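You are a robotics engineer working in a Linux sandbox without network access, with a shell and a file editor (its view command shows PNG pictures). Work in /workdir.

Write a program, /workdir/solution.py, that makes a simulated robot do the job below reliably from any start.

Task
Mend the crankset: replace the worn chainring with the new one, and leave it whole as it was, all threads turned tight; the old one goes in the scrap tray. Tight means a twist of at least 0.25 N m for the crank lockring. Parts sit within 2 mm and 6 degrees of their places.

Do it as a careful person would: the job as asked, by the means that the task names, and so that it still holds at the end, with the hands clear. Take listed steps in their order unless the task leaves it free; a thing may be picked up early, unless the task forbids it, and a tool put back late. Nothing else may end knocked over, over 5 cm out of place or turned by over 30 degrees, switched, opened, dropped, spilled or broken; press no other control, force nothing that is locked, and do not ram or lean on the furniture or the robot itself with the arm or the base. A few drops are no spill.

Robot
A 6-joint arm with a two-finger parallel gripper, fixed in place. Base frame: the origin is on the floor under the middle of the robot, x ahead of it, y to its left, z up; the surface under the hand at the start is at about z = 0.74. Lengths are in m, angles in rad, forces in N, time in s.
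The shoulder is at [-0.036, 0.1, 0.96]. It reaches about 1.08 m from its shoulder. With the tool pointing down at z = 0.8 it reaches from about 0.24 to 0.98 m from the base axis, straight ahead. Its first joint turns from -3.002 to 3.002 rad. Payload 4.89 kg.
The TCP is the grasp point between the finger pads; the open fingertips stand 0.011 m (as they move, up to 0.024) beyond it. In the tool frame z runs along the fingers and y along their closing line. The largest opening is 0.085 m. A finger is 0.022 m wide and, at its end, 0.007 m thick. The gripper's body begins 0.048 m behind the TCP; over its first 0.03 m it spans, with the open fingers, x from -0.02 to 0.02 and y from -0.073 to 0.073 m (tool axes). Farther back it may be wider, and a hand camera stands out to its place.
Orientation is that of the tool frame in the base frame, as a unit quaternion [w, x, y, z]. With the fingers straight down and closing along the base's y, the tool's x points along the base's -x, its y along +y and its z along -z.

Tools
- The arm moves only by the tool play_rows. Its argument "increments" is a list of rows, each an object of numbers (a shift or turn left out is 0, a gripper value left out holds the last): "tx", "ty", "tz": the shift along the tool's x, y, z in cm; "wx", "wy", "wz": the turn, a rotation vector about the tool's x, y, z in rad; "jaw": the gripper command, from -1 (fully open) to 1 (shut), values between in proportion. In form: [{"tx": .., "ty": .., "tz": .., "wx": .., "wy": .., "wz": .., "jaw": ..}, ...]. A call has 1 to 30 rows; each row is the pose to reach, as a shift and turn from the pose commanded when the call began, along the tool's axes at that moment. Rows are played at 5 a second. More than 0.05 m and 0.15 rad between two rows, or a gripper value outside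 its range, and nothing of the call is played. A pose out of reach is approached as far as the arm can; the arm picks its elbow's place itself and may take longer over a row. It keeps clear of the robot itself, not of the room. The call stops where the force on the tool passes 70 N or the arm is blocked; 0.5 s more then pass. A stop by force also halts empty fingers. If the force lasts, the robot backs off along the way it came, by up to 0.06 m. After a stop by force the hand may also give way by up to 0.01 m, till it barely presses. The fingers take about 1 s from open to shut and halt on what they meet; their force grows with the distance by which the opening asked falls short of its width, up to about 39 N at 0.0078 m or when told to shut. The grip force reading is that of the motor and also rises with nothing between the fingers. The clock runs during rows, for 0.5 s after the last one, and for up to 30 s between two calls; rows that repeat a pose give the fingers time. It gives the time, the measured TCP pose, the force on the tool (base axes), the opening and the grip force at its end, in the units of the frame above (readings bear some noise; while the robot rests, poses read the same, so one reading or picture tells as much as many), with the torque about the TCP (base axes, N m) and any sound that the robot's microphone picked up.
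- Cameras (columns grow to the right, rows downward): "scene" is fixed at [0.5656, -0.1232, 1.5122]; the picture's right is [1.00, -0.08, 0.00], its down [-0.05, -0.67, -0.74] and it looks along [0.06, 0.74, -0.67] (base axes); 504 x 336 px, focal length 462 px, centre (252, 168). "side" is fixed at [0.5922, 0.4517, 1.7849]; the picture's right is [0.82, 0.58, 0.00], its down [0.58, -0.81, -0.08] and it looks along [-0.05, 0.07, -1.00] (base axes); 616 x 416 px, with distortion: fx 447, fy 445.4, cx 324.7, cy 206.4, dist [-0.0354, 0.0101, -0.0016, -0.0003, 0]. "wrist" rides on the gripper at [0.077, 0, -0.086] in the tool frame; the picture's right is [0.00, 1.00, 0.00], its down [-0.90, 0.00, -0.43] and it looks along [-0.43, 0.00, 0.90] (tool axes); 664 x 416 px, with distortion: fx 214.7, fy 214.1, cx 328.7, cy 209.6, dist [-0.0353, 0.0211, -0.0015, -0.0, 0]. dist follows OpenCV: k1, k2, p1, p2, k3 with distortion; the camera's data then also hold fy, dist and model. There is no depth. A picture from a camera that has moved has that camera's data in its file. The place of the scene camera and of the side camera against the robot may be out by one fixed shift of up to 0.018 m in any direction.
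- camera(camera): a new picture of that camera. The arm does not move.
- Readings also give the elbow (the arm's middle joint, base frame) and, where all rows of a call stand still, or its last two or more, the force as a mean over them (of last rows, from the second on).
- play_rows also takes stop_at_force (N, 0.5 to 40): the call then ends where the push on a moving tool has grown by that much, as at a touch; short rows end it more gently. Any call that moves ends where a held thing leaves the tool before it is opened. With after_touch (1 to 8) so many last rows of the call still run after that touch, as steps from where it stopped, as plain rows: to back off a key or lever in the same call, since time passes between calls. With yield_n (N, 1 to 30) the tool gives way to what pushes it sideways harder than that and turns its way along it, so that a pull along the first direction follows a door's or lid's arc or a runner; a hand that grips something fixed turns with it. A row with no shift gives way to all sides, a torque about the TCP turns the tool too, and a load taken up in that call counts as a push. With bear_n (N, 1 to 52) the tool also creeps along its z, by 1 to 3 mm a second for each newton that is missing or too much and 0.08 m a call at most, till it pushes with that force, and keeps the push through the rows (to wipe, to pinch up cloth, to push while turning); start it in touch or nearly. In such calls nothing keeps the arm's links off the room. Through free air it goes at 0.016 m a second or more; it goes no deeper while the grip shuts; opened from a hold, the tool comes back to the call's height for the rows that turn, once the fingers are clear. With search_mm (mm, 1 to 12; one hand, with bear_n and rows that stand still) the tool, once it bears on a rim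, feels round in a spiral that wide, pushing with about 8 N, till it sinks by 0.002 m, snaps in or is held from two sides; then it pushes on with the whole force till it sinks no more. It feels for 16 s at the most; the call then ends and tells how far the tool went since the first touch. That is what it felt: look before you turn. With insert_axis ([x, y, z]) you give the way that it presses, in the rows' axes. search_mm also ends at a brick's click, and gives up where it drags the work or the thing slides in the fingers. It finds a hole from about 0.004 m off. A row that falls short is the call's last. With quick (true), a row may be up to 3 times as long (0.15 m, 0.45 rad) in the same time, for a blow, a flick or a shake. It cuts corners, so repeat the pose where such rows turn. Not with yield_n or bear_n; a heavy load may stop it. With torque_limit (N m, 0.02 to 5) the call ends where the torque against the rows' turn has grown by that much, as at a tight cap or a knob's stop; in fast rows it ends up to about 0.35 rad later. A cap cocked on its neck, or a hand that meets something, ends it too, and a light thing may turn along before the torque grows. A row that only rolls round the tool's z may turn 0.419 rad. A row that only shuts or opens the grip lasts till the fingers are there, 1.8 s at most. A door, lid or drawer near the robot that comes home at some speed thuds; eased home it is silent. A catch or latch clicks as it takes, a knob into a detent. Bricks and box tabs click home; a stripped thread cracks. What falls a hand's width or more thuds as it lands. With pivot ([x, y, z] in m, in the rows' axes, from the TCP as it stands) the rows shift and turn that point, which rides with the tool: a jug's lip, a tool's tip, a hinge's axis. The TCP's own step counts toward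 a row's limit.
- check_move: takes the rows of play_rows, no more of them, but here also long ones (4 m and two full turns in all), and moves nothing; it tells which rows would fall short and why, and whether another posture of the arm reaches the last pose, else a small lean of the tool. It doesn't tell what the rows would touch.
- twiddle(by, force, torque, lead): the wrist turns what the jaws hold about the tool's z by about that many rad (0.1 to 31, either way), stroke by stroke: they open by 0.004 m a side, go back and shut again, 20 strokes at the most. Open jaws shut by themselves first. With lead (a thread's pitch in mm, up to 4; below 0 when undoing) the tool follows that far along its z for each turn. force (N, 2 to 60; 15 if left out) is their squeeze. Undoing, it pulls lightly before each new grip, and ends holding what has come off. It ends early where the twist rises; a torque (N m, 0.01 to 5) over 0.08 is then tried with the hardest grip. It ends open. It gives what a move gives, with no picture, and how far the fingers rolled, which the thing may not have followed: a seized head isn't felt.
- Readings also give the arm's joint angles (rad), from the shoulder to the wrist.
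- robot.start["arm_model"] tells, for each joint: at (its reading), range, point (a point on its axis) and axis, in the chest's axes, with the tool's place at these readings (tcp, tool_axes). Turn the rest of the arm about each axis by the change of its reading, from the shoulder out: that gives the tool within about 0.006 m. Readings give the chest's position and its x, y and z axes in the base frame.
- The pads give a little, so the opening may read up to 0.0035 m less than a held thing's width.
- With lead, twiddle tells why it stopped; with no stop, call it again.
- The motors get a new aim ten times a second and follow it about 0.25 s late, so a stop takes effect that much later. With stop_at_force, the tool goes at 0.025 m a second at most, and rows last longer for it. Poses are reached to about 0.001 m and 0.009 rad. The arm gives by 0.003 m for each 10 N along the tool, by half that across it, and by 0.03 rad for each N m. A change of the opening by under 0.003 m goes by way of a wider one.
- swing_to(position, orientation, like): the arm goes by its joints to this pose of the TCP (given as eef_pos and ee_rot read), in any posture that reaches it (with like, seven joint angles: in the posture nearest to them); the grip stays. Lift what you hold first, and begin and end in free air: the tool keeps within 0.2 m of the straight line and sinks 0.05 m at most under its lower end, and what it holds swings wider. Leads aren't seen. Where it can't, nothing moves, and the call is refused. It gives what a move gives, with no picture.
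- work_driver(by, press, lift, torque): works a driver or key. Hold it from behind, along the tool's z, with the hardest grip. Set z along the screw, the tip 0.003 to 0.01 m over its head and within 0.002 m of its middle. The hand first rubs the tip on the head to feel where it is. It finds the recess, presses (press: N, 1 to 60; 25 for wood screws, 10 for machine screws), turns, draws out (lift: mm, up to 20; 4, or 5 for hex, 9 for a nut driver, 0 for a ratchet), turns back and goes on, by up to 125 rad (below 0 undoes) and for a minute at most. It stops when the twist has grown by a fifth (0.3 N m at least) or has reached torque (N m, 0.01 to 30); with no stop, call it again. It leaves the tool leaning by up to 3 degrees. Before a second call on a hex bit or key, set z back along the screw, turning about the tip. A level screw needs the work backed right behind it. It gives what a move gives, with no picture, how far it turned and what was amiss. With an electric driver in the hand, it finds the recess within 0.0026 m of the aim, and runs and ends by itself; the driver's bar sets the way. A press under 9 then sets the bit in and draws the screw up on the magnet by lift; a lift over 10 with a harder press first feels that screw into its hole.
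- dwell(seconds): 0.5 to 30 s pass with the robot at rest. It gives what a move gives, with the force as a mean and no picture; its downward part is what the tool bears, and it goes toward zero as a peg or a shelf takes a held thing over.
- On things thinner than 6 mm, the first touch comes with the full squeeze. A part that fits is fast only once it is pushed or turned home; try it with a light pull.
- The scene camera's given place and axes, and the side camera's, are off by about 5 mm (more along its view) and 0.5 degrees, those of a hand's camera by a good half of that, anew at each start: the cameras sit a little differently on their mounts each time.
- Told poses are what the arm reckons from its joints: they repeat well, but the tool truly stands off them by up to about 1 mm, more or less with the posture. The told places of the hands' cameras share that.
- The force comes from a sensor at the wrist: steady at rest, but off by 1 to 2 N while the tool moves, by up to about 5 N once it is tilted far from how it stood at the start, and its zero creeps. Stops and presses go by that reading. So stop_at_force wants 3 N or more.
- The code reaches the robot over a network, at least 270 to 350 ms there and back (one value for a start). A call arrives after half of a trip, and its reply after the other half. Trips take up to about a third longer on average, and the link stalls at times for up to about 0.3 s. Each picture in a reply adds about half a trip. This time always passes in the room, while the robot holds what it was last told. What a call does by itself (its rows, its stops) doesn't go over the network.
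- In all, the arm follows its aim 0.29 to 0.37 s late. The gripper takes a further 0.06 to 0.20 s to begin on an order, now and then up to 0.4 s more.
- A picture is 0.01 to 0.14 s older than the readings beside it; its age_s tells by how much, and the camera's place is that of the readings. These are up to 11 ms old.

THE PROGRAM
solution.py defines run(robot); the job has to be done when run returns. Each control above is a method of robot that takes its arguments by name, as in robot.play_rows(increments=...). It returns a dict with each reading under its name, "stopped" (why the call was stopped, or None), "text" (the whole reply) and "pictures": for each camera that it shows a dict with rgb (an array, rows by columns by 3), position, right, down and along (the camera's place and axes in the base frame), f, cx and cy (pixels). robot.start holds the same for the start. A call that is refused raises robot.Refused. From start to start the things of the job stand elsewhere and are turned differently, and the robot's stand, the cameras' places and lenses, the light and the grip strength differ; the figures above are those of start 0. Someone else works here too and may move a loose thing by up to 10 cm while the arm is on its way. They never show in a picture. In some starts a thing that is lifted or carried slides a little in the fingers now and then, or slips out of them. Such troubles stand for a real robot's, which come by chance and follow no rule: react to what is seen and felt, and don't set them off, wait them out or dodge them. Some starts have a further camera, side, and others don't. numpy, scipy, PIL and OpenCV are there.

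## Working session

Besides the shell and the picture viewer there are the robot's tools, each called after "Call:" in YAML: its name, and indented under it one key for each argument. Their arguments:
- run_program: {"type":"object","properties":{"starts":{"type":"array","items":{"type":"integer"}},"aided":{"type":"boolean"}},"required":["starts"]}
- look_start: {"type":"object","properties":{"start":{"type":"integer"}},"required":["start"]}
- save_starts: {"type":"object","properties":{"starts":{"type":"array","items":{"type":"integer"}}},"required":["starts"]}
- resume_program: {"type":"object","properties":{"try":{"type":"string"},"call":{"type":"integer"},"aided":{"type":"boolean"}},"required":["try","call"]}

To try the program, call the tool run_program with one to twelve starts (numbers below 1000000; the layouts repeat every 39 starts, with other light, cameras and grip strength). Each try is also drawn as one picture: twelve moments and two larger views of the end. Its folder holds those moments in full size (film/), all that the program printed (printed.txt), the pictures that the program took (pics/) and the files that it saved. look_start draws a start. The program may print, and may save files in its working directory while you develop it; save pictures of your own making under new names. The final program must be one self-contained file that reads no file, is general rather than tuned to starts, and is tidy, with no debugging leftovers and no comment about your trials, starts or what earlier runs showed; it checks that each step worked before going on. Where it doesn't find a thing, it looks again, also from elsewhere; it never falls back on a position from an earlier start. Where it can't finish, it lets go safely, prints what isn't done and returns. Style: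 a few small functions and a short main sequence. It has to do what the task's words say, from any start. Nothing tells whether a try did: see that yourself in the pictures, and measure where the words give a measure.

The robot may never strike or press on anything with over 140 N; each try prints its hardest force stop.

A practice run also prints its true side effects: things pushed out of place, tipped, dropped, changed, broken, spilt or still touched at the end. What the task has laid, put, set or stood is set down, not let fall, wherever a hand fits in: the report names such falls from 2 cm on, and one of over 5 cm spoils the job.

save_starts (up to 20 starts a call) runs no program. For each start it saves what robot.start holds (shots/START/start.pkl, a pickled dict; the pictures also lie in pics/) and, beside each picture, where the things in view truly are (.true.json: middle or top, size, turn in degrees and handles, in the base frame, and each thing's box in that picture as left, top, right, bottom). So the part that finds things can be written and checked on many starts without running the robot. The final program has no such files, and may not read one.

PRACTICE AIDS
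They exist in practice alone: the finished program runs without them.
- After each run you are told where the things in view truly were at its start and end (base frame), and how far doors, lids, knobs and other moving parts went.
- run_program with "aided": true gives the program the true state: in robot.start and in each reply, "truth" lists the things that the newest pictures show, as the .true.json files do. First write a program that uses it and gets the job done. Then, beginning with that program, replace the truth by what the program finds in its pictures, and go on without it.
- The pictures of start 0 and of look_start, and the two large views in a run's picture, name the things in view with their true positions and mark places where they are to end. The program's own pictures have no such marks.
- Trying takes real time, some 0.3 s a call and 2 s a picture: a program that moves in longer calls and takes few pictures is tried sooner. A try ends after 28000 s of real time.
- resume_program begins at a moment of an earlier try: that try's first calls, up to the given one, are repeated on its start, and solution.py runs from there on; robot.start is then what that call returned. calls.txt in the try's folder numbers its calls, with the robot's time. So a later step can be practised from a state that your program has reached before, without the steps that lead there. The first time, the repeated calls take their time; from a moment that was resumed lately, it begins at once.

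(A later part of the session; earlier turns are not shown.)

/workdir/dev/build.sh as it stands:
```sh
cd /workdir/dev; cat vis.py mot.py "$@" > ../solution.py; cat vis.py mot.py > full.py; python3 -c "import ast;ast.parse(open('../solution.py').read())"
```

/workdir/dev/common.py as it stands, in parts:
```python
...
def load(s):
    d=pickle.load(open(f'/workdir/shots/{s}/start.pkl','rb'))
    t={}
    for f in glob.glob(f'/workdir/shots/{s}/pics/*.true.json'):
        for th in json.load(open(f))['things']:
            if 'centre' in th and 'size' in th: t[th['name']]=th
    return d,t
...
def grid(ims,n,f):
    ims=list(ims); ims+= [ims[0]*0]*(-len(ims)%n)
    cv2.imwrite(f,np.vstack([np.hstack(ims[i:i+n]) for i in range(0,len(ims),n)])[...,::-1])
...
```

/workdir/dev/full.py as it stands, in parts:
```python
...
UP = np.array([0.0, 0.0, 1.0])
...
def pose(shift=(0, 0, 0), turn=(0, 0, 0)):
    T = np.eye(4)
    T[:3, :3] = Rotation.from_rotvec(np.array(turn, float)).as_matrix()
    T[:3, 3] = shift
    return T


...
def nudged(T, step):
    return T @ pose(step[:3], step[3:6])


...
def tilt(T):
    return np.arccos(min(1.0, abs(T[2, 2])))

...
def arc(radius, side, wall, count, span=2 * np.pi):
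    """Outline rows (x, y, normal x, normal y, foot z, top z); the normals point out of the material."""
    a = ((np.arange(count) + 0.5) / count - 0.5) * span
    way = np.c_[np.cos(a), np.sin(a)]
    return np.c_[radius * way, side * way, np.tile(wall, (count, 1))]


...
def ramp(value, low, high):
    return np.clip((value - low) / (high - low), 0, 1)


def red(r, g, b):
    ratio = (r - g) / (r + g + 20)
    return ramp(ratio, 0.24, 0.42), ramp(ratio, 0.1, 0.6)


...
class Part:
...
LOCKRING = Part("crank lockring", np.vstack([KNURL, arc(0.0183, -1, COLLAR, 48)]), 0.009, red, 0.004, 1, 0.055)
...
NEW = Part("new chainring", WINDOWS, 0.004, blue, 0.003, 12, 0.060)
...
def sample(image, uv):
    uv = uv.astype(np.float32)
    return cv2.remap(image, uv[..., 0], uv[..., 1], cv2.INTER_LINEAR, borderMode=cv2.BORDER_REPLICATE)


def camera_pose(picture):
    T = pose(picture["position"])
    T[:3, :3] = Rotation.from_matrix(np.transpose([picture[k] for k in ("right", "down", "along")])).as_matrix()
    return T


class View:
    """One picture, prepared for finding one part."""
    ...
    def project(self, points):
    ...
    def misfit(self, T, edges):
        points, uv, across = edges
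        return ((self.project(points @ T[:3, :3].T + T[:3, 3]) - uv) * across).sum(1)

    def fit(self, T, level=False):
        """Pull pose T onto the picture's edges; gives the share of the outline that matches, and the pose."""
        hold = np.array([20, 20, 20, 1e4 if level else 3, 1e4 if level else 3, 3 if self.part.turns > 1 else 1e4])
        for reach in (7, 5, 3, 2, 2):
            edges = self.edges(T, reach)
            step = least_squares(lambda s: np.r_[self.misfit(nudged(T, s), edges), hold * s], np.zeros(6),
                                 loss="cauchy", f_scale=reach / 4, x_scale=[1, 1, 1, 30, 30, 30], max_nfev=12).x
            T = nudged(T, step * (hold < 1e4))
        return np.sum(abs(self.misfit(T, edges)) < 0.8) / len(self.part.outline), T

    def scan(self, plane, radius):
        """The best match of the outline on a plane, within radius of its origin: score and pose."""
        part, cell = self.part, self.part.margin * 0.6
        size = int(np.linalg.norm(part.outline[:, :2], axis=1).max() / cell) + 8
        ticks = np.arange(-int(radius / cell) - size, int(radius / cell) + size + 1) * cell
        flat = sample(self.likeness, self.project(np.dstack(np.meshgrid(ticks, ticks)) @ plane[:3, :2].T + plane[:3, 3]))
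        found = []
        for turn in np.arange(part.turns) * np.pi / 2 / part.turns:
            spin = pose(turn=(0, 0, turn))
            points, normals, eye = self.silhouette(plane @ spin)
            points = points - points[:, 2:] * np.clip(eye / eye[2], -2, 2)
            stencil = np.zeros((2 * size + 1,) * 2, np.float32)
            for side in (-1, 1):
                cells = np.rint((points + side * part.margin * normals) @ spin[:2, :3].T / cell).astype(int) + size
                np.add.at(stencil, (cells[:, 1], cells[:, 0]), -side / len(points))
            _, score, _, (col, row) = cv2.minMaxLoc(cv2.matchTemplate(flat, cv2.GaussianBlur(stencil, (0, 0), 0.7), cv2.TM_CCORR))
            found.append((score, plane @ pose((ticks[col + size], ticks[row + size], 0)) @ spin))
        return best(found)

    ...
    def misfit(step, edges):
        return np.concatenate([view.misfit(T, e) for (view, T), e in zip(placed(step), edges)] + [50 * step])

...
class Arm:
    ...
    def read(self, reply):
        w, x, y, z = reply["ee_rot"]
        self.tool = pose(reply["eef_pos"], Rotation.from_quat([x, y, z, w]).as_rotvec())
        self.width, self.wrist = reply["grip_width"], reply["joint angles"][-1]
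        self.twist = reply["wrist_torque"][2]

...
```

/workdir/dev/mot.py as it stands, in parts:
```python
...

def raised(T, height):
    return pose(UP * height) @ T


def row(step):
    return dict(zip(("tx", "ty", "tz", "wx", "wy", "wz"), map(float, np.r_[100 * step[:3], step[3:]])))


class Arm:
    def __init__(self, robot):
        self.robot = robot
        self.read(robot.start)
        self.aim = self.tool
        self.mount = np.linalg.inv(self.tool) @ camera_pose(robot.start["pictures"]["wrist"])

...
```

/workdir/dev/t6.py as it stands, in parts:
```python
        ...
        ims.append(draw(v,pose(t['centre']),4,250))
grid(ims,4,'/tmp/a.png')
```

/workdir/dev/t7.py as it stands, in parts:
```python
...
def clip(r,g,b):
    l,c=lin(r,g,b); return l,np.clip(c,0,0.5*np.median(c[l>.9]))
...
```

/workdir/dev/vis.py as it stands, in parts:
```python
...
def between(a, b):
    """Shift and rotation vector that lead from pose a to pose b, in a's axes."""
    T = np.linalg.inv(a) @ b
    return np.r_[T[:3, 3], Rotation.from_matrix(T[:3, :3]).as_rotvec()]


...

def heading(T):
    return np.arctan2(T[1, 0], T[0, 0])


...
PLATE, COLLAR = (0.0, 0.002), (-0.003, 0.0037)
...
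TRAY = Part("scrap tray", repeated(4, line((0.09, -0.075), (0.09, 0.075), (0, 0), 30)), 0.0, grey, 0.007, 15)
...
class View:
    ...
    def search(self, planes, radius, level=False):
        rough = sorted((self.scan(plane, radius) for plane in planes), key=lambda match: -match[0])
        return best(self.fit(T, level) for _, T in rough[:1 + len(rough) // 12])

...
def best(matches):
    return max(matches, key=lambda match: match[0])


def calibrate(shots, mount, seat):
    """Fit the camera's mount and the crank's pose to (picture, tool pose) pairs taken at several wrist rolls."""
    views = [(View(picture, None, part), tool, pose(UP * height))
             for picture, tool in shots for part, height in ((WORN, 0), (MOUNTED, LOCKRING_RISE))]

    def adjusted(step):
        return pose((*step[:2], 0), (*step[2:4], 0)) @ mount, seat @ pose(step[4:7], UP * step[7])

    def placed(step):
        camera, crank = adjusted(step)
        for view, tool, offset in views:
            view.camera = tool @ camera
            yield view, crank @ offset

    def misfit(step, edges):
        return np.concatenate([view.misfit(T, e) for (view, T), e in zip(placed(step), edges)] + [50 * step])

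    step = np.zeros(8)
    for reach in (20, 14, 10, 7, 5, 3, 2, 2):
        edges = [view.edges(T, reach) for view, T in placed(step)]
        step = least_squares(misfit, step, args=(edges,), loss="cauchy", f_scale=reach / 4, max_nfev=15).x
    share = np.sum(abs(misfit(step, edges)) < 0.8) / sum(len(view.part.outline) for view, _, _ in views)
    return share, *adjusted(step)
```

```bash
cd /workdir/dev; python3 - <<'E'
s=open('vis.py').read()
s=s.replace('''    ratio = (r - g) / (r + g + 20)
    return ramp(ratio, 0.24, 0.42), ramp(ratio, 0.1, 0.6)
''','''    likeness, redness = ramp((r - g) / (r + g + 20), 0.24, 0.42), r - 1.9 * g + 0.9 * b
    return likeness, np.clip(redness, 0, 0.5 * np.average(redness, weights=(likeness > 0.9) + 1e-9))
''')
a=s.index('    def fit(self'); b=s.index('    def scan(')
s=s[:a]+'''    def fit(self, T, level=False):
        """Pull pose T onto the picture's edges; gives the share of the outline that matches, and the pose.

        A seventh unknown takes up how far blur makes the part look swollen."""
        hold = np.array([20, 20, 20, *[1e4 if level else 3] * 2, 3 if self.part.turns > 1 else 1e4, 1])
        for reach in (7, 5, 3, 2, 2):
            edges = self.edges(T, reach)
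            step = least_squares(lambda s: np.r_[self.misfit(nudged(T, s), edges) + s[6], hold * s], np.zeros(7),
                                 loss="cauchy", f_scale=reach / 4, x_scale=[1, 1, 1, 30, 30, 30, 1000], max_nfev=12).x
            T = nudged(T, step * (hold < 1e4))
        return np.sum(abs(self.misfit(T, edges) + step[6]) < 0.8) / len(self.part.outline), T

'''+s[b:]
open('vis.py','w').write(s)
E
sh build.sh dbg.py
cat > lr.py <<'E'
from full import *; from common import *
def data(pat='../runs/01[2-9]_start*'):
  D=[]
  for run in sorted(glob.glob(pat)):
    S=pickle.load(open(f'{run}/shots.pkl','rb'))
    seat=S[-1]['seat']; off=None
    for i,s in enumerate(S):
        if s['cam']!='wrist' or not s['truth']: continue
        w=[x for x in s['truth'] if 'worn' in x['name']]
        if off is None and w: off=seat[:3,3]-w[0]['centre']
        t=[x for x in s['truth'] if 'lockring' in x['name']]
        if not t or i<10 or s['by'][1]=='on_thread' or (run.endswith('013_start48') and s['clock']>380): continue
        t=t[0]; c=np.array(t['centre']); c[2]=(c[2]+sum(t['foot_top_z']))/3
        if np.linalg.norm(c[:2]-s['tool'][:2,3])>0.04: continue
        kind='held' if s['held'] else ('pick' if s['by'][1]=='pick' else 'bench') if c[2]<0.76 else 'crank' if c[2]>.808 else 'tight'
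        D.append((run[-10:],i,kind,s,pose(c+off),t['tilt']))
  return D
E
cat > t8.py <<'E'
from lr import *
D=data(); print(len(D))
V=[View(s['pic'],s['tool']@s['mount'],LOCKRING) for _,_,_,s,_,_ in D]
def mk(p): return Part('l',np.vstack([arc(p[0]/1e3,1,(p[1]/1e3,p[2]/1e3),72),arc(p[3]/1e3,-1,(p[4]/1e3,p[5]/1e3),48)]),.009,red,.004,1)
def ev(p,show=False):
    P=mk(p); rows=[]
    for v,(run,i,kind,s,T,tl) in zip(V,D):
        v.part=P; sh,Q=v.fit(T); R=s['tool'][:3,:3]
        rows.append([sh,*((Q-T)[:3,3]@R*1000),*(np.degrees((Q[:3,2]-UP)@R)[:2] if tl==0 else (np.nan,np.nan)),np.degrees(tilt(Q))-tl])
    rows=np.array(rows); K=np.array([d[2] for d in D])
    if show:
        for k in set(K): print(k,(K==k).sum(),np.nanmean(rows[K==k],0),np.nanstd(rows[K==k],0))
    return rows,K
for p in ([27.3,-3.5,3.7,18.5,-3.5,3.7],[27.3,-3,3.7,18.7,-3,3.7],[27.5,-2.8,3.7,18.7,-2.8,3.7],[27.5,-2.5,3.7,18.7,-3.5,3.7],[27.5,-3.5,3.7,18.7,-2.5,3.7]):
    print(p); ev(p,True)
E
time python3 t8.py
```

```text
111
[27.3, -3.5, 3.7, 18.5, -3.5, 3.7]
pick 14 [ 0.96  0.57  0.02 -2.84  1.    0.07  1.02] [0.02 0.39 0.45 0.38 0.38 0.14 0.38]
bench 20 [ 1.    0.92 -0.05 -5.3  -0.05 -0.26  0.55] [0.   0.48 0.42 0.47 0.51 0.24 0.28]
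crank 9 [ 0.93  1.31  0.08 -4.35  0.45 -0.02  0.48] [0.03 0.29 0.42 1.   0.18 0.16 0.17]
tight 9 [ 0.79  1.49  0.1  -5.01 -0.7   0.45  1.  ] [0.02 0.24 0.2  0.62 0.56 0.29 0.28]
held 59 [ 0.9   0.56  0.06 -1.71  2.1  -0.01 -0.02] [0.05 0.42 0.5  0.7  0.57 0.36 1.94]
[27.3, -3, 3.7, 18.7, -3, 3.7]
pick 14 [ 0.95  0.28  0.02 -2.13  1.04  0.1   1.05] [0.02 0.38 0.44 0.39 0.38 0.13 0.38]
bench 20 [ 1.    0.51 -0.04 -4.25 -0.03 -0.28  0.57] [0.   0.48 0.42 0.46 0.52 0.25 0.28]
crank 9 [ 0.94  1.02  0.08 -3.61  0.47 -0.    0.49] [0.02 0.27 0.42 1.04 0.25 0.13 0.23]
tight 9 [ 0.79  1.31  0.11 -4.54 -0.69  0.56  1.06] [0.02 0.23 0.2  0.69 0.57 0.33 0.31]
held 59 [ 0.88  0.19  0.06 -0.97  2.19 -0.01  0.  ] [0.05 0.46 0.5  0.79 0.69 0.39 2.04]
[27.5, -2.8, 3.7, 18.7, -2.8, 3.7]
pick 14 [ 0.94 -0.08  0.02 -1.44  1.18  0.09  1.19] [0.03 0.38 0.43 0.39 0.4  0.13 0.4 ]
bench 20 [ 1.    0.07 -0.04 -3.28  0.06 -0.26  0.6 ] [0.01 0.5  0.42 0.48 0.55 0.26 0.28]
crank 9 [ 0.94  0.68  0.08 -2.83  0.66 -0.02  0.69] [0.02 0.26 0.42 0.99 0.25 0.17 0.22]
tight 9 [ 0.8   0.99  0.11 -3.9  -0.54  0.63  1.01] [0.01 0.24 0.19 0.7  0.57 0.29 0.29]
held 59 [ 0.87 -0.22  0.07 -0.3   2.36  0.03  0.06] [0.05 0.48 0.51 0.82 0.74 0.4  2.17]
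[27.5, -2.5, 3.7, 18.7, -3.5, 3.7]
pick 14 [ 0.95  0.08  0.02 -1.76  1.25  0.09  1.27] [0.02 0.37 0.44 0.34 0.36 0.15 0.37]
bench 20 [ 1.    0.26 -0.04 -3.71  0.18 -0.18  0.55] [0.   0.49 0.42 0.47 0.51 0.23 0.27]
crank 9 [ 0.92  0.8   0.08 -3.18  0.71  0.25  0.81] [0.03 0.26 0.42 0.96 0.29 0.33 0.32]
tight 9 [ 0.8   0.88  0.1  -3.45 -0.36  0.47  0.82] [0.01 0.23 0.19 0.58 0.52 0.29 0.2 ]
held 59 [ 0.87  0.02  0.06 -0.7   2.34 -0.02  0.05] [0.06 0.43 0.51 0.74 0.7  0.35 2.15]
[27.5, -3.5, 3.7, 18.7, -2.5, 3.7]
pick 14 [ 0.89 -0.19  0.02 -1.46  1.1   0.11  1.12] [0.03 0.38 0.44 0.4  0.4  0.14 0.4 ]
bench 20 [ 0.99 -0.16 -0.04 -2.92  0.04 -0.31  0.64] [0.01 0.51 0.43 0.48 0.56 0.27 0.26]
crank 9 [ 0.94  0.57  0.07 -2.68  0.56 -0.18  0.68] [0.02 0.27 0.42 0.99 0.25 0.3  0.19]
tight 9 [ 0.79  1.19  0.13 -4.67 -0.82  0.75  1.23] [0.02 0.25 0.2  0.62 0.48 0.32 0.26]
held 59 [ 0.86 -0.37  0.07 -0.23  2.28  0.07  0.03] [0.04 0.46 0.51 0.78 0.66 0.42 2.1 ]
real	0m17.508s
user	0m16.339s
sys	0m0.693s
```

```bash
cd /workdir/dev; sed -i '/^for p in/,$d' t8.py; cat > t9.py <<'E'
from t8 import *
# model fitted to edges with poses near the truth
def res(p):
    r,K=ev(p); out=[]
    for k in ('pick','bench','held'):
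        m=np.nanmean(r[K==k],0); out+=[m[1],m[3],m[4]*.3,(1-m[0])*5]
    return np.r_[out,0.1*(np.array(p)-p0)]
p0=np.array([28,-3.2,3.9,19.2,-3.2,3.9]); ev(p0,True)
p=least_squares(res,p0,diff_step=None,jac=lambda p:np.transpose([(res(p+d)-res(p-d))/.3 for d in np.eye(6)*.15]),max_nfev=4).x
print(p); ev(p,True)
E
time python3 t9.py
```

```text
111
bench 20 [ 1.   -1.97 -0.01  0.85 -0.09 -0.28  0.56] [0.   0.58 0.46 0.47 0.5  0.26 0.3 ]
crank 9 [ 0.93 -0.64  0.08 -0.29  0.36  0.02  0.42] [0.03 0.26 0.42 0.99 0.27 0.12 0.21]
pick 14 [ 0.96 -1.6   0.02  1.04  0.97  0.08  0.99] [0.02 0.35 0.44 0.34 0.39 0.13 0.37]
tight 9 [ 0.79 -0.47  0.12 -0.99 -0.79  0.55  1.11] [0.02 0.25 0.17 0.73 0.56 0.31 0.33]
held 59 [ 0.89 -1.68  0.06  1.68  2.09 -0.01 -0.03] [0.05 0.44 0.53 0.76 0.64 0.36 1.96]
[27.19 -4.39  5.74 19.4  -2.95  6.41]
bench 20 [ 0.99 -0.96 -0.   -0.27 -0.12 -0.49  0.65] [0.01 0.47 0.44 0.42 0.44 0.26 0.3 ]
crank 9 [ 0.86  0.56  0.07 -1.7  -0.59 -0.41  0.78] [0.04 0.28 0.41 1.08 0.27 0.31 0.28]
pick 14 [ 0.86 -0.51  0.08  0.15 -0.1   0.05  0.46] [0.02 0.35 0.44 0.39 0.42 0.26 0.22]
tight 9 [ 0.71  0.89  0.09 -2.77 -2.12  0.19  2.2 ] [0.03 0.24 0.2  0.54 0.55 0.48 0.51]
held 59 [ 0.9  -0.5   0.04  1.07  1.48 -0.03 -0.16] [0.05 0.46 0.51 0.85 0.67 0.44 1.58]
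real	2m18.231s
user	2m13.120s
sys	0m0.530s
```

```bash
cd /workdir/dev; cat > t9.py <<'E'
from t8 import *
for p in ([27.5,-3.5,4.5,19.0,-3.5,4.5],[27.4,-3.5,4.5,19.0,-3.0,5],[27.3,-3.8,5,19.1,-3.0,5.5],[27.3,-3.5,5,19.1,-3.5,5]):
    print(p); ev(p,True)
E
time python3 t9.py; nproc
```

```text
111
[27.5, -3.5, 4.5, 19.0, -3.5, 4.5]
bench 20 [ 1.   -0.44 -0.02 -2.06 -0.3  -0.25  0.54] [0.   0.5  0.43 0.4  0.45 0.22 0.34]
held 59 [ 0.91 -0.39  0.05  0.1   1.73 -0.05 -0.06] [0.06 0.4  0.51 0.67 0.45 0.38 1.63]
tight 9 [ 0.78  0.53  0.1  -2.56 -1.15  0.39  1.31] [0.02 0.23 0.19 0.65 0.59 0.36 0.47]
pick 14 [ 0.96 -0.37  0.04 -0.77  0.65  0.07  0.73] [0.02 0.36 0.44 0.35 0.38 0.16 0.25]
crank 9 [ 0.9   0.49  0.08 -2.31 -0.04  0.08  0.32] [0.04 0.27 0.42 1.   0.27 0.24 0.19]
[27.4, -3.5, 4.5, 19.0, -3.0, 5]
bench 20 [ 1.   -0.36 -0.02 -2.05  0.07 -0.36  0.62] [0.   0.51 0.43 0.42 0.5  0.24 0.23]
held 59 [ 0.92 -0.29  0.06  0.17  2.11  0.01 -0.  ] [0.04 0.41 0.51 0.72 0.55 0.42 1.95]
tight 9 [ 0.77  0.94  0.11 -3.41 -1.04  0.52  1.29] [0.02 0.24 0.19 0.7  0.59 0.32 0.38]
pick 14 [ 0.95 -0.25  0.04 -0.77  0.97  0.07  1.  ] [0.02 0.35 0.43 0.36 0.38 0.16 0.36]
crank 9 [ 0.91  0.59  0.08 -2.3   0.31 -0.16  0.46] [0.03 0.28 0.42 1.04 0.28 0.19 0.16]
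[27.3, -3.8, 5, 19.1, -3.0, 5.5]
bench 20 [ 1.   -0.39 -0.02 -1.76 -0.1  -0.39  0.63] [0.01 0.5  0.43 0.44 0.5  0.25 0.29]
held 59 [ 0.92 -0.24  0.05  0.33  1.83 -0.02 -0.07] [0.04 0.42 0.51 0.73 0.53 0.43 1.76]
tight 9 [ 0.75  0.98  0.1  -3.22 -1.43  0.42  1.57] [0.02 0.24 0.19 0.64 0.59 0.34 0.46]
pick 14 [ 0.94 -0.24  0.06 -0.56  0.64  0.07  0.72] [0.02 0.36 0.43 0.39 0.4  0.16 0.28]
crank 9 [ 0.89  0.69  0.07 -2.28 -0.07 -0.31  0.44] [0.04 0.3  0.42 1.1  0.32 0.18 0.22]
[27.3, -3.5, 5, 19.1, -3.5, 5]
bench 20 [ 1.   -0.17 -0.02 -2.33 -0.44 -0.28  0.63] [0.01 0.49 0.43 0.38 0.47 0.24 0.39]
held 59 [ 0.91 -0.11  0.05 -0.01  1.48 -0.07 -0.07] [0.06 0.39 0.51 0.68 0.4  0.38 1.42]
tight 9 [ 0.76  0.77  0.1  -2.66 -1.49  0.36  1.61] [0.02 0.26 0.19 0.68 0.61 0.36 0.53]
pick 14 [ 0.95 -0.07  0.06 -0.97  0.41  0.07  0.56] [0.02 0.37 0.43 0.38 0.39 0.15 0.18]
crank 9 [ 0.88  0.8   0.08 -2.63 -0.42  0.17  0.57] [0.05 0.27 0.41 1.01 0.28 0.34 0.29]
2
real	0m13.878s
user	0m12.382s
sys	0m0.514s
```

```bash
cd /workdir/dev; cat > t10.py <<'E'
from lr import *
# geometry of the jig from several views
S=pickle.load(open('../runs/013_start45/shots.pkl','rb')); seat=S[-1]['seat']
for i,s in enumerate(S): print(i,s['cam'],s['by'][:3],s['held'],(np.linalg.inv(seat)@s['tool']@s['mount'])[:3,3]*1000)
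for s in range(0,39,3):
    d,t=load(s); print(s,[(k,v['centre'],v['size']) for k,v in t.items() if 'ring' not in k or 'stand' in k][:3])
E
python3 t10.py
```

```text
0 side ['hints', 'find', 'f'] None [ 158.08 -257.11  332.21]
1 wrist ['view', 'look_at', 'find'] None [  18.94 -101.28  220.39]
2 wrist ['view', 'look_at', 'confirm'] None [ 14.27 -68.08 145.09]
3 wrist ['view', 'survey', 'f'] None [ 14.27 -68.08 145.09]
4 wrist ['survey', 'f', 'run'] None [  7.01 -74.89 133.41]
5 wrist ['survey', 'f', 'run'] None [ 72.3  -15.02 133.44]
6 wrist ['survey', 'f', 'run'] None [ 35.88  65.31 133.45]
7 wrist ['survey', 'f', 'run'] None [-70.05 -32.5  133.14]
8 wrist ['survey', 'f', 'run'] None [-53.87  54.89 133.4 ]
9 wrist ['view', 'look_at', 'free_spot'] None [  58.04 -259.84  199.53]
10 wrist ['view', 'see_hold', 'f'] crank lockring [ 15.36  74.64 140.67]
11 wrist ['view', 'see_hold', 'f'] crank lockring [  49.2  -228.63  145.13]
12 wrist ['view', 'see_hold', 'f'] crank lockring [  53.56 -235.77   73.37]
13 wrist ['view', 'see_hold', 'f'] crank lockring [  53.24 -232.62   59.17]
14 wrist ['view', 'look_at', 'confirm'] None [  55.74 -257.21  144.4 ]
15 wrist ['view', 'look_at', 'confirm'] None [ 15.43 -68.1  145.6 ]
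16 side ['hints', 'find', 'f'] None [ 15.43 -68.1  145.6 ]
17 wrist ['view', 'look_at', 'find'] None [-149.12 -119.97  219.  ]
18 wrist ['view', 'look_at', 'confirm'] None [-154.07 -104.94  189.98]
19 wrist ['view', 'pick', 'f'] None [  1.96 -75.18 129.48]
20 wrist ['view', 'see_hold', 'f'] worn chainring [  1.4  -75.38 142.05]
21 wrist ['view', 'see_hold', 'f'] worn chainring [-165.75  -76.49  141.91]
22 wrist ['view', 'see_hold', 'f'] worn chainring [-166.24  -77.17   93.53]
23 wrist ['view', 'place', 'bring'] worn chainring [-166.24  -77.17   93.53]
24 wrist ['view', 'see_hold', 'f'] worn chainring [-166.12  -77.71   57.53]
25 wrist ['view', 'look_at', 'confirm'] None [-160.54  -94.56  145.74]
26 wrist ['view', 'look_at', 'confirm'] None [-154.91 -105.63  189.52]
27 side ['hints', 'find', 'f'] None [-154.91 -105.63  189.52]
28 wrist ['view', 'look_at', 'find'] None [ 256.69 -216.9   220.11]
29 wrist ['view', 'look_at', 'confirm'] None [ 262.75 -176.44  144.97]
30 wrist ['view', 'pick', 'f'] None [ 310.11 -167.79  118.34]
31 wrist ['view', 'see_hold', 'f'] new chainring [ 310.26 -167.93  141.44]
32 wrist ['view', 'see_hold', 'f'] new chainring [  1.49 -76.31 141.93]
33 wrist ['view', 'see_hold', 'f'] new chainring [  1.99 -74.75 126.3 ]
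34 wrist ['view', 'see_hold', 'f'] new chainring [  3.04 -75.63 107.11]
35 wrist ['view', 'look_at', 'confirm'] None [ 15.89 -67.75 145.04]
36 wrist ['view', 'look_at', 'confirm'] None [  56.07 -258.41  144.3 ]
37 wrist ['view', 'on_thread', 'bring'] None [  56.07 -258.41  144.3 ]
38 wrist ['view', 'pick', 'f'] None [  54.92 -245.11   69.5 ]
39 wrist ['view', 'see_hold', 'f'] crank lockring [  55.64 -244.08  139.27]
40 wrist ['view', 'see_hold', 'f'] crank lockring [ 20.7  -68.93 143.91]
41 wrist ['view', 'see_hold', 'f'] crank lockring [ 18.04 -81.61 133.7 ]
42 wrist ['view', 'see_hold', 'f'] crank lockring [ 19.57 -77.15 120.97]
43 wrist ['view', 'look_at', 'confirm'] None [ 14.03 -63.96 146.47]
44 wrist ['view', 'on_thread', 'bring'] None [ 14.03 -63.96 146.47]
45 wrist ['view', 'look_at', 'confirm'] None [ 13.98 -69.83 145.28]
46 wrist ['view', 'look_at', 'confirm'] None [ 15.52 -66.92 146.21]
0 [('scrap tray', [0.431, 0.757, 0.755], [0.18, 0.18, 0.03])]
3 [('ring stand', [0.617, 0.263, 0.767], [0.1, 0.1, 0.055])]
6 []
9 [('ring stand', [0.614, 0.418, 0.767], [0.1, 0.1, 0.055])]
12 []
15 [('scrap tray', [0.325, 0.721, 0.755], [0.18, 0.18, 0.03])]
18 []
21 []
24 [('ring stand', [0.688, 0.416, 0.767], [0.1, 0.1, 0.055])]
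27 [('ring stand', [0.808, 0.407, 0.767], [0.1, 0.1, 0.055])]
30 []
33 []
36 [('tool box', [0.551, -0.268, 1.022], [0.4, 0.214, 0.124])]
```

```bash
cd /workdir/dev; cat > t10.py <<'E'
from lr import *
S=pickle.load(open('../runs/013_start45/shots.pkl','rb')); seat=S[-1]['seat']
def ortho(s,z,res=.0005):
    v=View(s['pic'],s['tool']@S[-1]['mount'],NEW)
    x,y=np.meshgrid(np.arange(-.1,.28,res),np.arange(.08,-.08,-res))
    P=np.dstack([x,y,0*x+z-seat[2,3]])@seat[:3,:3].T+seat[:3,3]
    im=sample((255*(s['pic']['rgb']/255)**.7).astype(np.uint8),v.project(P))
    for k in range(-100,280,20):
        for j in range(-80,80,20): cv2.circle(im,(int((k+100)/1000/res),int((80-j)/1000/res)),2 if k%100==0 and j==0 else 1,(0,255,0),-1)
    cv2.putText(im,str(z),(5,20),0,.6,(255,255,0),2)
    return im
grid([ortho(S[i],z) for z in (.746,.776,.786,.796) for i in (6,28)],2,'/tmp/a.png')
E
python3 t10.py
```

```text
(no output)
```

View /tmp/a.png

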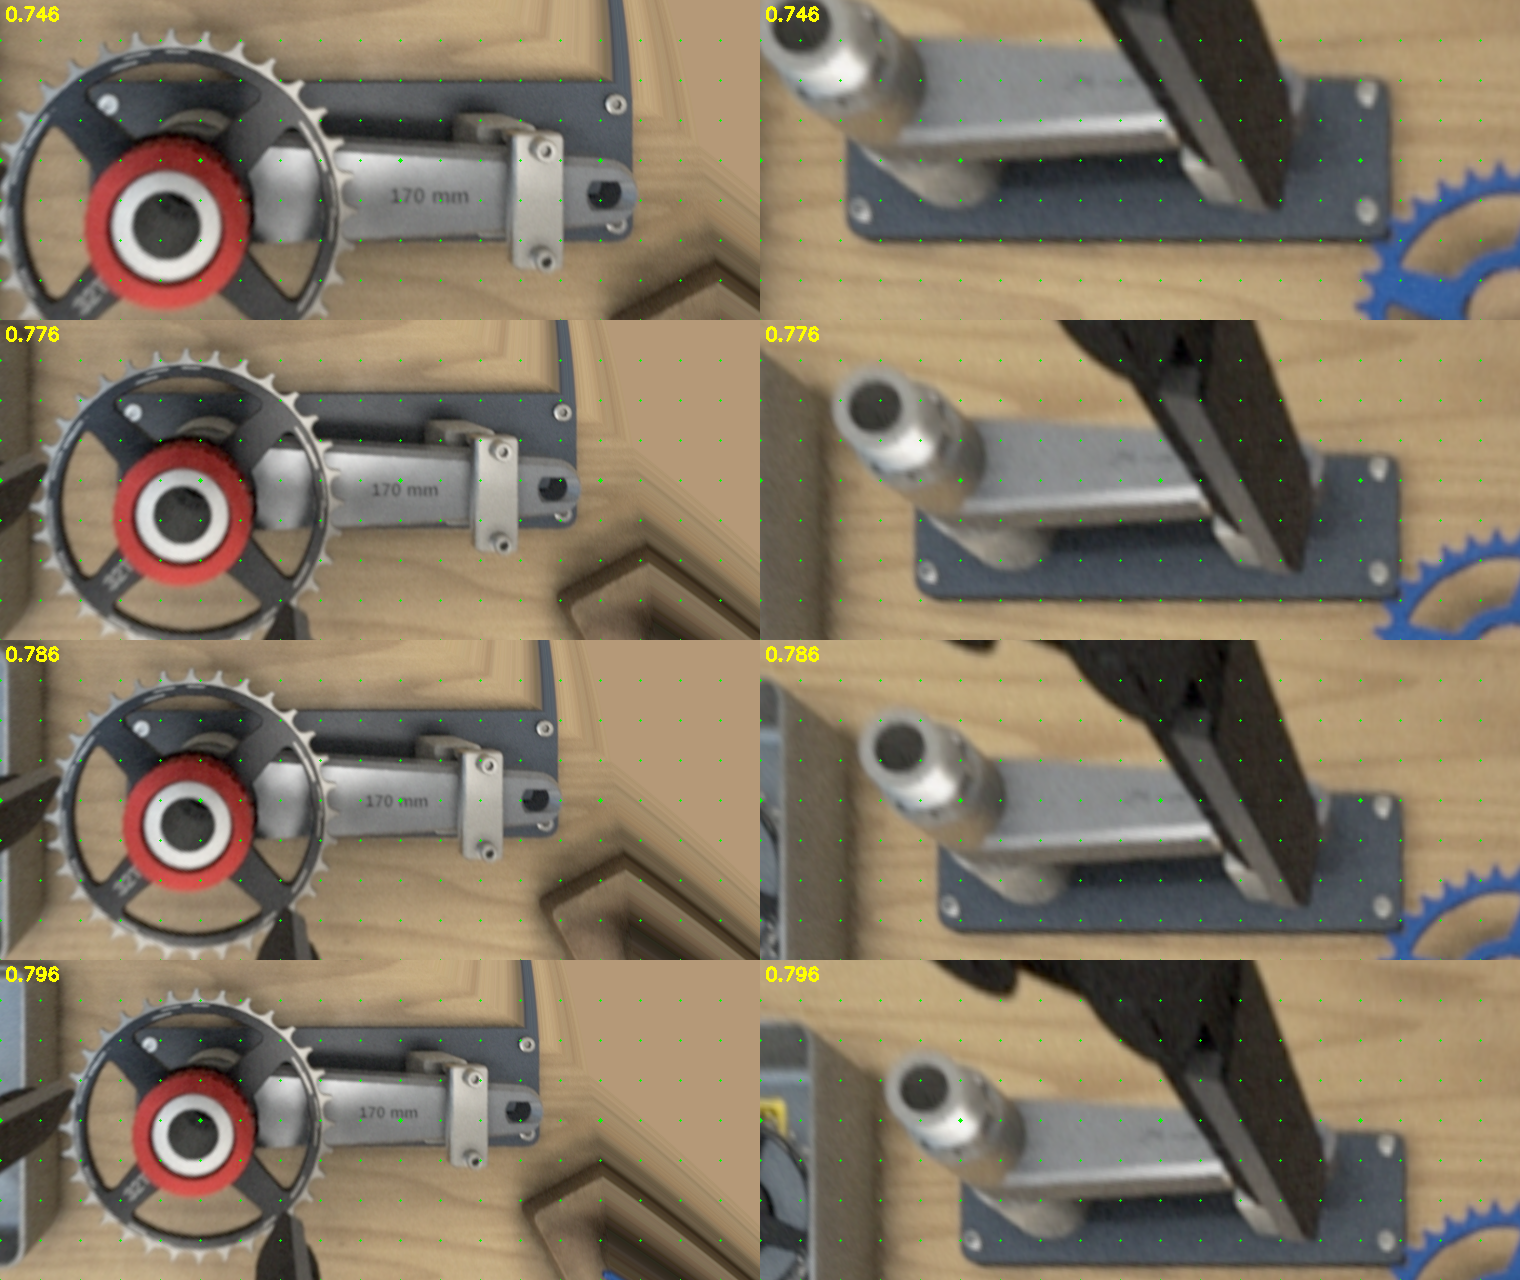

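```bash
cd /workdir/dev; ls; sed -n '/^def red/,/^def blue/p;/^PLATE/,/^SLOPES/p;/def fit/,/def scan/p' vis.py; grep -n "rest" mot.py
```

```text
a.png
b.png
base.py
build.sh
common.py
dbg.py
full.py
lr.py
m0.png
m12.png
m24.png
m36.png
mot.py
mounts.pkl
t1.py
t10.py
t2.py
t3.py
t4.py
t5.py
t6.py
t7.py
t8.py
t9.py
vis.py
def red(r, g, b):
    likeness, redness = ramp((r - g) / (r + g + 20), 0.24, 0.42), r - 1.9 * g + 0.9 * b
    return likeness, np.clip(redness, 0, 0.5 * np.average(redness, weights=(likeness > 0.9) + 1e-9))


def blue(r, g, b):
PLATE, COLLAR = (0.0, 0.002), (-0.003, 0.0037)
WINDOWS = repeated(4, arc(0.0299, 1, PLATE, 12, 0.85), arc(0.0539, -1, PLATE, 20, 1.15),
                   line((0.0293, 0.0174), (0.0404, 0.0303), PLATE, 9),
                   line((0.0404, -0.0303), (0.0293, -0.0174), PLATE, 9))
KNURL = arc(0.0279, 1, COLLAR, 72)
LOCKRING = Part("crank lockring", np.vstack([KNURL, arc(0.0183, -1, COLLAR, 48)]), 0.009, red, 0.004, 1, 0.055)
MOUNTED = Part("crank lockring", np.vstack([KNURL, arc(0.0187, -1, (0.0034, 0.0034), 48)]), 0.009, red, 0.004, 1, 0.055)
WORN = Part("worn chainring", np.vstack([WINDOWS, arc(0.0593, 1, (0.0018, 0.002), 96)]), 0.004, black, 0.0025, 12, 0.060)
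NEW = Part("new chainring", WINDOWS, 0.004, blue, 0.003, 12, 0.060)
TRAY = Part("scrap tray", repeated(4, line((0.09, -0.075), (0.09, 0.075), (0, 0), 30)), 0.0, grey, 0.007, 15)
WOOD = Part("bench", None, 0.0, brown, 0.0, 0)
SLOPES = [pose(turn=slope * np.array([np.cos(a), np.sin(a), 0]))
    def fit(self, T, level=False):
        """Pull pose T onto the picture's edges; gives the share of the outline that matches, and the pose.

        A seventh unknown takes up how far blur makes the part look swollen."""
        hold = np.array([20, 20, 20, *[1e4 if level else 3] * 2, 3 if self.part.turns > 1 else 1e4, 1])
        for reach in (7, 5, 3, 2, 2):
            edges = self.edges(T, reach)
            step = least_squares(lambda s: np.r_[self.misfit(nudged(T, s), edges) + s[6], hold * s], np.zeros(7),
                                 loss="cauchy", f_scale=reach / 4, x_scale=[1, 1, 1, 30, 30, 30, 1000], max_nfev=12).x
            T = nudged(T, step * (hold < 1e4))
        return np.sum(abs(self.misfit(T, edges) + step[6]) < 0.8) / len(self.part.outline), T

    def scan(self, plane, radius):
75:    def rest(self, seconds):
276:        """Lower whatever is in the fingers until it rests, and let go."""
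277:        self.arm.rest(1.0)
316:            arm.rest(0.5)
```

```bash
cd /workdir/dev; cat > t11.py <<'E'
from lr import *
ims=[]
for s in range(39):
    d,t=load(s)
    c=[v for k,v in t.items() if 'worn' in k or 'lockring' in k]
    if not c: continue
    seat=pose((*c[0]['centre'][:2],.74),UP*-np.pi/4)
    p=d['pictures'].get('side') or d['pictures']['scene']
    v=View(p,camera_pose(p),NEW); res=.003
    x,y=np.meshgrid(np.arange(-.42,.54,res),np.arange(.3,-.42,-res))
    im=sample(p['rgb'],v.project(np.dstack([x,y,0*x])@seat[:3,:3].T+seat[:3,3]))
    for r in (.1,.2): cv2.circle(im,(140,100),int(r/res),(0,255,0),1)
    cv2.putText(im,str(s),(5,20),0,.6,(255,255,0),2); ims.append(im)
grid(ims[:24],6,'/tmp/a.png')
E
python3 t11.py
```

```text
(no output)
```

View /tmp/a.png

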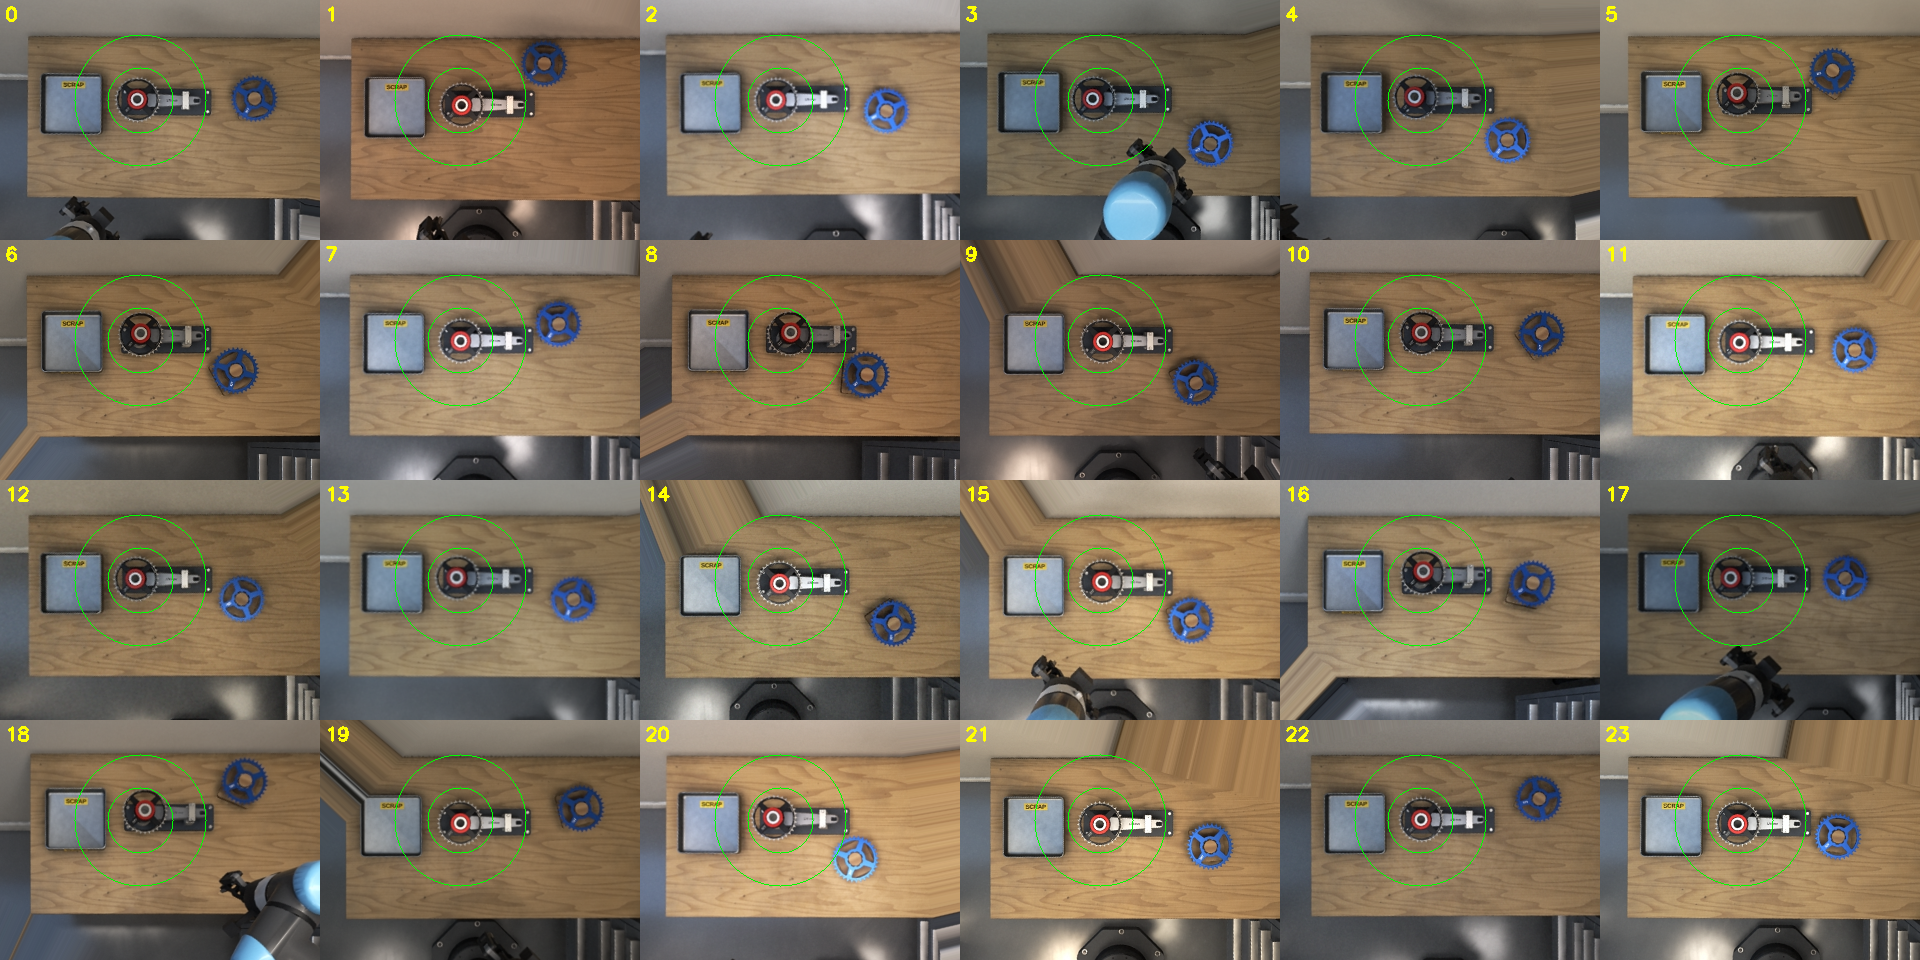

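```bash
cd /workdir/dev; cp vis.py vis_v1.py; cp mot.py mot_v1.py; python3 - <<'E'
s=open('vis.py').read()
s=s.replace("PLATE, COLLAR = (0.0, 0.002), (-0.003, 0.0037)","PLATE, COLLAR = (0.0, 0.002), (-0.0035, 0.0045)")
a=s.index('KNURL = '); b=s.index('WORN = Part')
s=s[:a]+'''LOCKRING = Part("crank lockring", np.vstack([arc(0.0275, 1, COLLAR, 72), arc(0.019, -1, COLLAR, 48)]),
                0.009, red, 0.004, 1, 0.055)
'''+s[b:]
a=s.index('def calibrate')
s=s[:a]+'''def calibrate(shots, mount, seat):
    """Fit the camera's mount and the crank's pose to (picture, tool pose) pairs taken at several wrist rolls."""
    views = [(View(picture, None, part), tool, pose(UP * height))
             for part, height in ((WORN, 0), (LOCKRING, LOCKRING_RISE)) for picture, tool in shots]

    def adjusted(step):
        return pose((*step[:2], 0), (*step[2:4], 0)) @ mount, seat @ pose(step[4:7], UP * step[7])

    def placed(step):
        camera, crank = adjusted(step)
        for view, tool, offset in views:
            view.camera = tool @ camera
            yield view, crank @ offset

    def misfit(step, edges):
        return np.concatenate([view.misfit(T, e) + step[8] * (view.part is LOCKRING)
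                               for (view, T), e in zip(placed(step), edges)] + [50 * step[:8]])

    step = np.zeros(9)
    for reach in (20, 14, 10, 7, 5, 3, 2, 2):
        edges = [view.edges(T, reach) for view, T in placed(step)]
        step = least_squares(misfit, step, args=(edges,), loss="cauchy", f_scale=reach / 4, max_nfev=15).x
    share = np.sum(abs(misfit(step, edges)) < 0.8) / sum(len(view.part.outline) for view, _, _ in views)
    return share, *adjusted(step)
'''
open('vis.py','w').write(s)
E
cat > t12.py <<'E'
from vis import *; from common import *
rows={}
for run in sorted(glob.glob('../runs/01[23]_start*')):
    S=pickle.load(open(f'{run}/shots.pkl','rb')); seat0=S[-1]['seat']
    sh=[s for s in S if s['by'][0]=='survey']
    s3=S[3]; v=View(s3['pic'],s3['tool']@s3['mount'],LOCKRING); a,L=v.search([raised(seat0,.006)],.03)
    seat=View(s3['pic'],v.camera,WORN).search([pose(L[:3,3]+UP*(z-LOCKRING_RISE)) for z in np.arange(-0.012, 0.013, 0.004)], 0.015, level=True)[1]
    share,m,st=calibrate([(s['pic'],s['tool']) for s in sh],sh[0]['mount'],seat)
    e=seat0[2,3]-st[2,3]; m=pose(-UP*e)@m
    print(run[-10:],'%.2f %.2f'%(a,share),(st-seat0)[:3,3]*1000,between(S[-1]['mount'],m)*[1e3,1e3,1e3,57,57,57])
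    off=raised(st,e)[:3,3]-tru(s3,'worn')['centre']
    for s in S[10:]:
        if s['cam']!='wrist' or (run.endswith('48') and s['clock']>380): continue
        for P in (WORN,NEW,LOCKRING):
            t=[x for x in s['truth'] if x['name']==P.name]
            if not t or t[0]['tilt']>1: continue
            t=t[0]; c=np.array(t['centre']); c[2]=(c[2]+sum(t['foot_top_z']))/3
            if np.linalg.norm(c[:2]-s['tool'][:2,3])>0.04 or (s['held'] and s['held']!=P.name): continue
            T=pose(c+off,UP*np.radians(t['yaw'])); a,Q=View(s['pic'],s['tool']@m,P).fit(T); R=s['tool'][:3,:3]
            rows.setdefault((P.name,'held' if s['held'] else 'pick' if s['by'][1]=='pick' else 'low' if c[2]<.76 else 'high'),[]).append([a,*((Q-T)[:3,3]@R*1e3),*np.degrees((Q[:3,2]-UP)@R)[:2],np.degrees(between(T,Q)[5])])
for k in sorted(rows): print(k,len(rows[k]),np.mean(rows[k],0),np.std(rows[k],0))
E
python3 t12.py
cat > t13.py <<'E'
from vis import *; from common import *
H={LOCKRING:.7445+np.arange(0,.075,.032),NEW:.742+np.arange(0,.075,.032),WORN:.742+np.arange(0,.075,.032),TRAY:[.77]}
R={}
for s in range(40):
    d,t=load(s)
    c=[v for k,v in t.items() if 'worn' in k or 'lockring' in k][0]['centre']
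    tr={LOCKRING:c,WORN:c,TRAY:np.add(c,[-.149,.134,0]),NEW:t.get('new chainring',{}).get('centre',[0,0,0])}
    for cam in ('side','scene'):
        p=d['pictures'].get(cam)
        if p is None: continue
        for P in H:
            v=View(p,camera_pose(p),P); a,T=best(v.scan(pose(UP*z),1.1) for z in H[P])
            e=np.linalg.norm(T[:2,3]-tr[P][:2]); R.setdefault((P.name,cam,e<.12),[]).append((a,e))
for k in sorted(R): r=np.array(R[k]); print(k,len(r),np.sort(r[:,0])[[0,min(2,len(r)-1),len(r)//2,-1]],r[:,1].max())
E
time python3 t13.py
```

```text
('crank lockring', 'scene', np.True_) 40 [0.33 0.36 0.55 0.7 ] 0.07611044606359883
('crank lockring', 'side', np.True_) 40 [0.62 0.66 0.8  0.9 ] 0.011815244390193597
('new chainring', 'scene', np.True_) 40 [0.27 0.31 0.63 0.86] 0.04696594510919584
('new chainring', 'side', np.True_) 40 [0.41 0.48 0.79 0.9 ] 0.01649242250247066
('scrap tray', 'scene', np.False_) 1 [0.35 0.35 0.35 0.35] 0.8337327389517578
('scrap tray', 'scene', np.True_) 39 [0.39 0.42 0.73 0.88] 0.03907735917382345
('scrap tray', 'side', np.True_) 40 [0.4  0.47 0.75 0.89] 0.014599999999999946
('worn chainring', 'scene', np.True_) 40 [0.16 0.19 0.27 0.41] 0.032422985673746886
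('worn chainring', 'side', np.False_) 7 [0.09 0.11 0.11 0.13] 0.951305024689768
('worn chainring', 'side', np.True_) 33 [0.11 0.13 0.25 0.4 ] 0.021587033144922923Traceback (most recent call last):
  File "/workdir/dev/t12.py", line 6, in <module>
    s3=S[3]; v=View(s3['pic'],s3['tool']@s3['mount'],LOCKRING); a,L=v.search([raised(seat0,.006)],.03)
                                                                              ^^^^^^
NameError: name 'raised' is not defined

real	2m16.716s
user	1m58.582s
sys	0m20.843s
```

```bash
cd /workdir/dev; python3 - <<'E'
s=open('vis.py').read()
s=s.replace('''def heading(T):''','''def raised(T, height):
    return pose(UP * height) @ T


def apart(a, b):
    """The level distance between two poses."""
    return np.linalg.norm((a - b)[:2, 3])


def heading(T):''')
open('vis.py','w').write(s)
E
python3 t12.py
```

```text
012_start0 0.79 0.69 [0.03 0.02 1.06] [ 0.09 -0.69  0.19 -0.22 -0.03 -0.02]
12_start22 0.80 0.71 [0.02 0.02 0.23] [ 0.08 -0.75  0.21 -0.24 -0.03 -0.01]
13_start40 0.80 0.71 [ 0.02 -0.01  1.68] [ 0.04 -0.88  0.22 -0.28 -0.02 -0.01]
13_start42 0.81 0.71 [0.02 0.   4.24] [-0.01 -0.91  0.25 -0.29 -0.   -0.  ]
13_start44 0.81 0.66 [ 0.    0.01 -0.23] [ 0.03 -1.18  0.25 -0.37 -0.01 -0.01]
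13_start45 0.78 0.65 [-0.    0.02 -7.38] [-0.05 -1.08  0.16 -0.33  0.02  0.01]
13_start48 0.80 0.69 [ 0.02  0.02 -1.25] [ 0.04 -0.68  0.19 -0.22 -0.01 -0.01]
13_start49 0.78 0.69 [ 0.04  0.01 -4.05] [ 0.03 -0.97  0.24 -0.3  -0.01 -0.  ]
('crank lockring', 'held') 31 [ 0.91 -0.14  0.1   0.14  1.72 -0.03 -0.  ] [0.07 0.38 0.48 0.82 0.71 0.41 0.  ]
('crank lockring', 'high') 24 [ 0.85  0.58  0.05 -2.34 -0.21  0.21 -0.  ] [0.07 0.3  0.36 0.79 0.63 0.29 0.  ]
('crank lockring', 'low') 32 [ 1.   -0.74 -0.04 -1.92  0.07 -0.3   0.  ] [0.   0.5  0.42 0.36 0.4  0.27 0.  ]
('crank lockring', 'pick') 15 [ 0.96 -0.19  0.07 -0.6   0.89  0.03 -0.  ] [0.01 0.42 0.44 0.38 0.36 0.14 0.  ]
('new chainring', 'held') 32 [ 0.83  0.7   0.19 -0.19  0.21  0.1  -0.1 ] [0.02 0.37 0.58 0.3  0.27 0.41 0.31]
('new chainring', 'high') 42 [ 0.9   0.11  0.17 -0.68 -0.04 -0.   -0.06] [0.09 0.43 0.55 0.32 0.17 0.18 0.33]
('new chainring', 'pick') 8 [ 0.93  0.47 -0.01 -0.21  0.16 -0.12 -0.  ] [0.01 0.36 0.43 0.22 0.12 0.21 0.31]
('worn chainring', 'held') 40 [ 0.64  0.11  0.04  0.5   0.29 -0.01 -0.16] [0.09 0.47 0.61 0.26 0.24 0.15 0.32]
('worn chainring', 'high') 9 [ 0.83 -0.19 -0.01  0.25  0.06 -0.09 -0.05] [0.03 0.28 0.16 0.41 0.2  0.1  0.19]
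('worn chainring', 'low') 16 [ 0.95 -1.12 -0.18  0.53  0.53 -0.12  0.01] [0.01 0.58 0.38 0.38 0.12 0.14 0.33]
('worn chainring', 'pick') 9 [ 0.76 -0.03 -0.01  0.36  0.41 -0.12 -0.04] [0.04 0.14 0.22 0.18 0.14 0.07 0.23]
```

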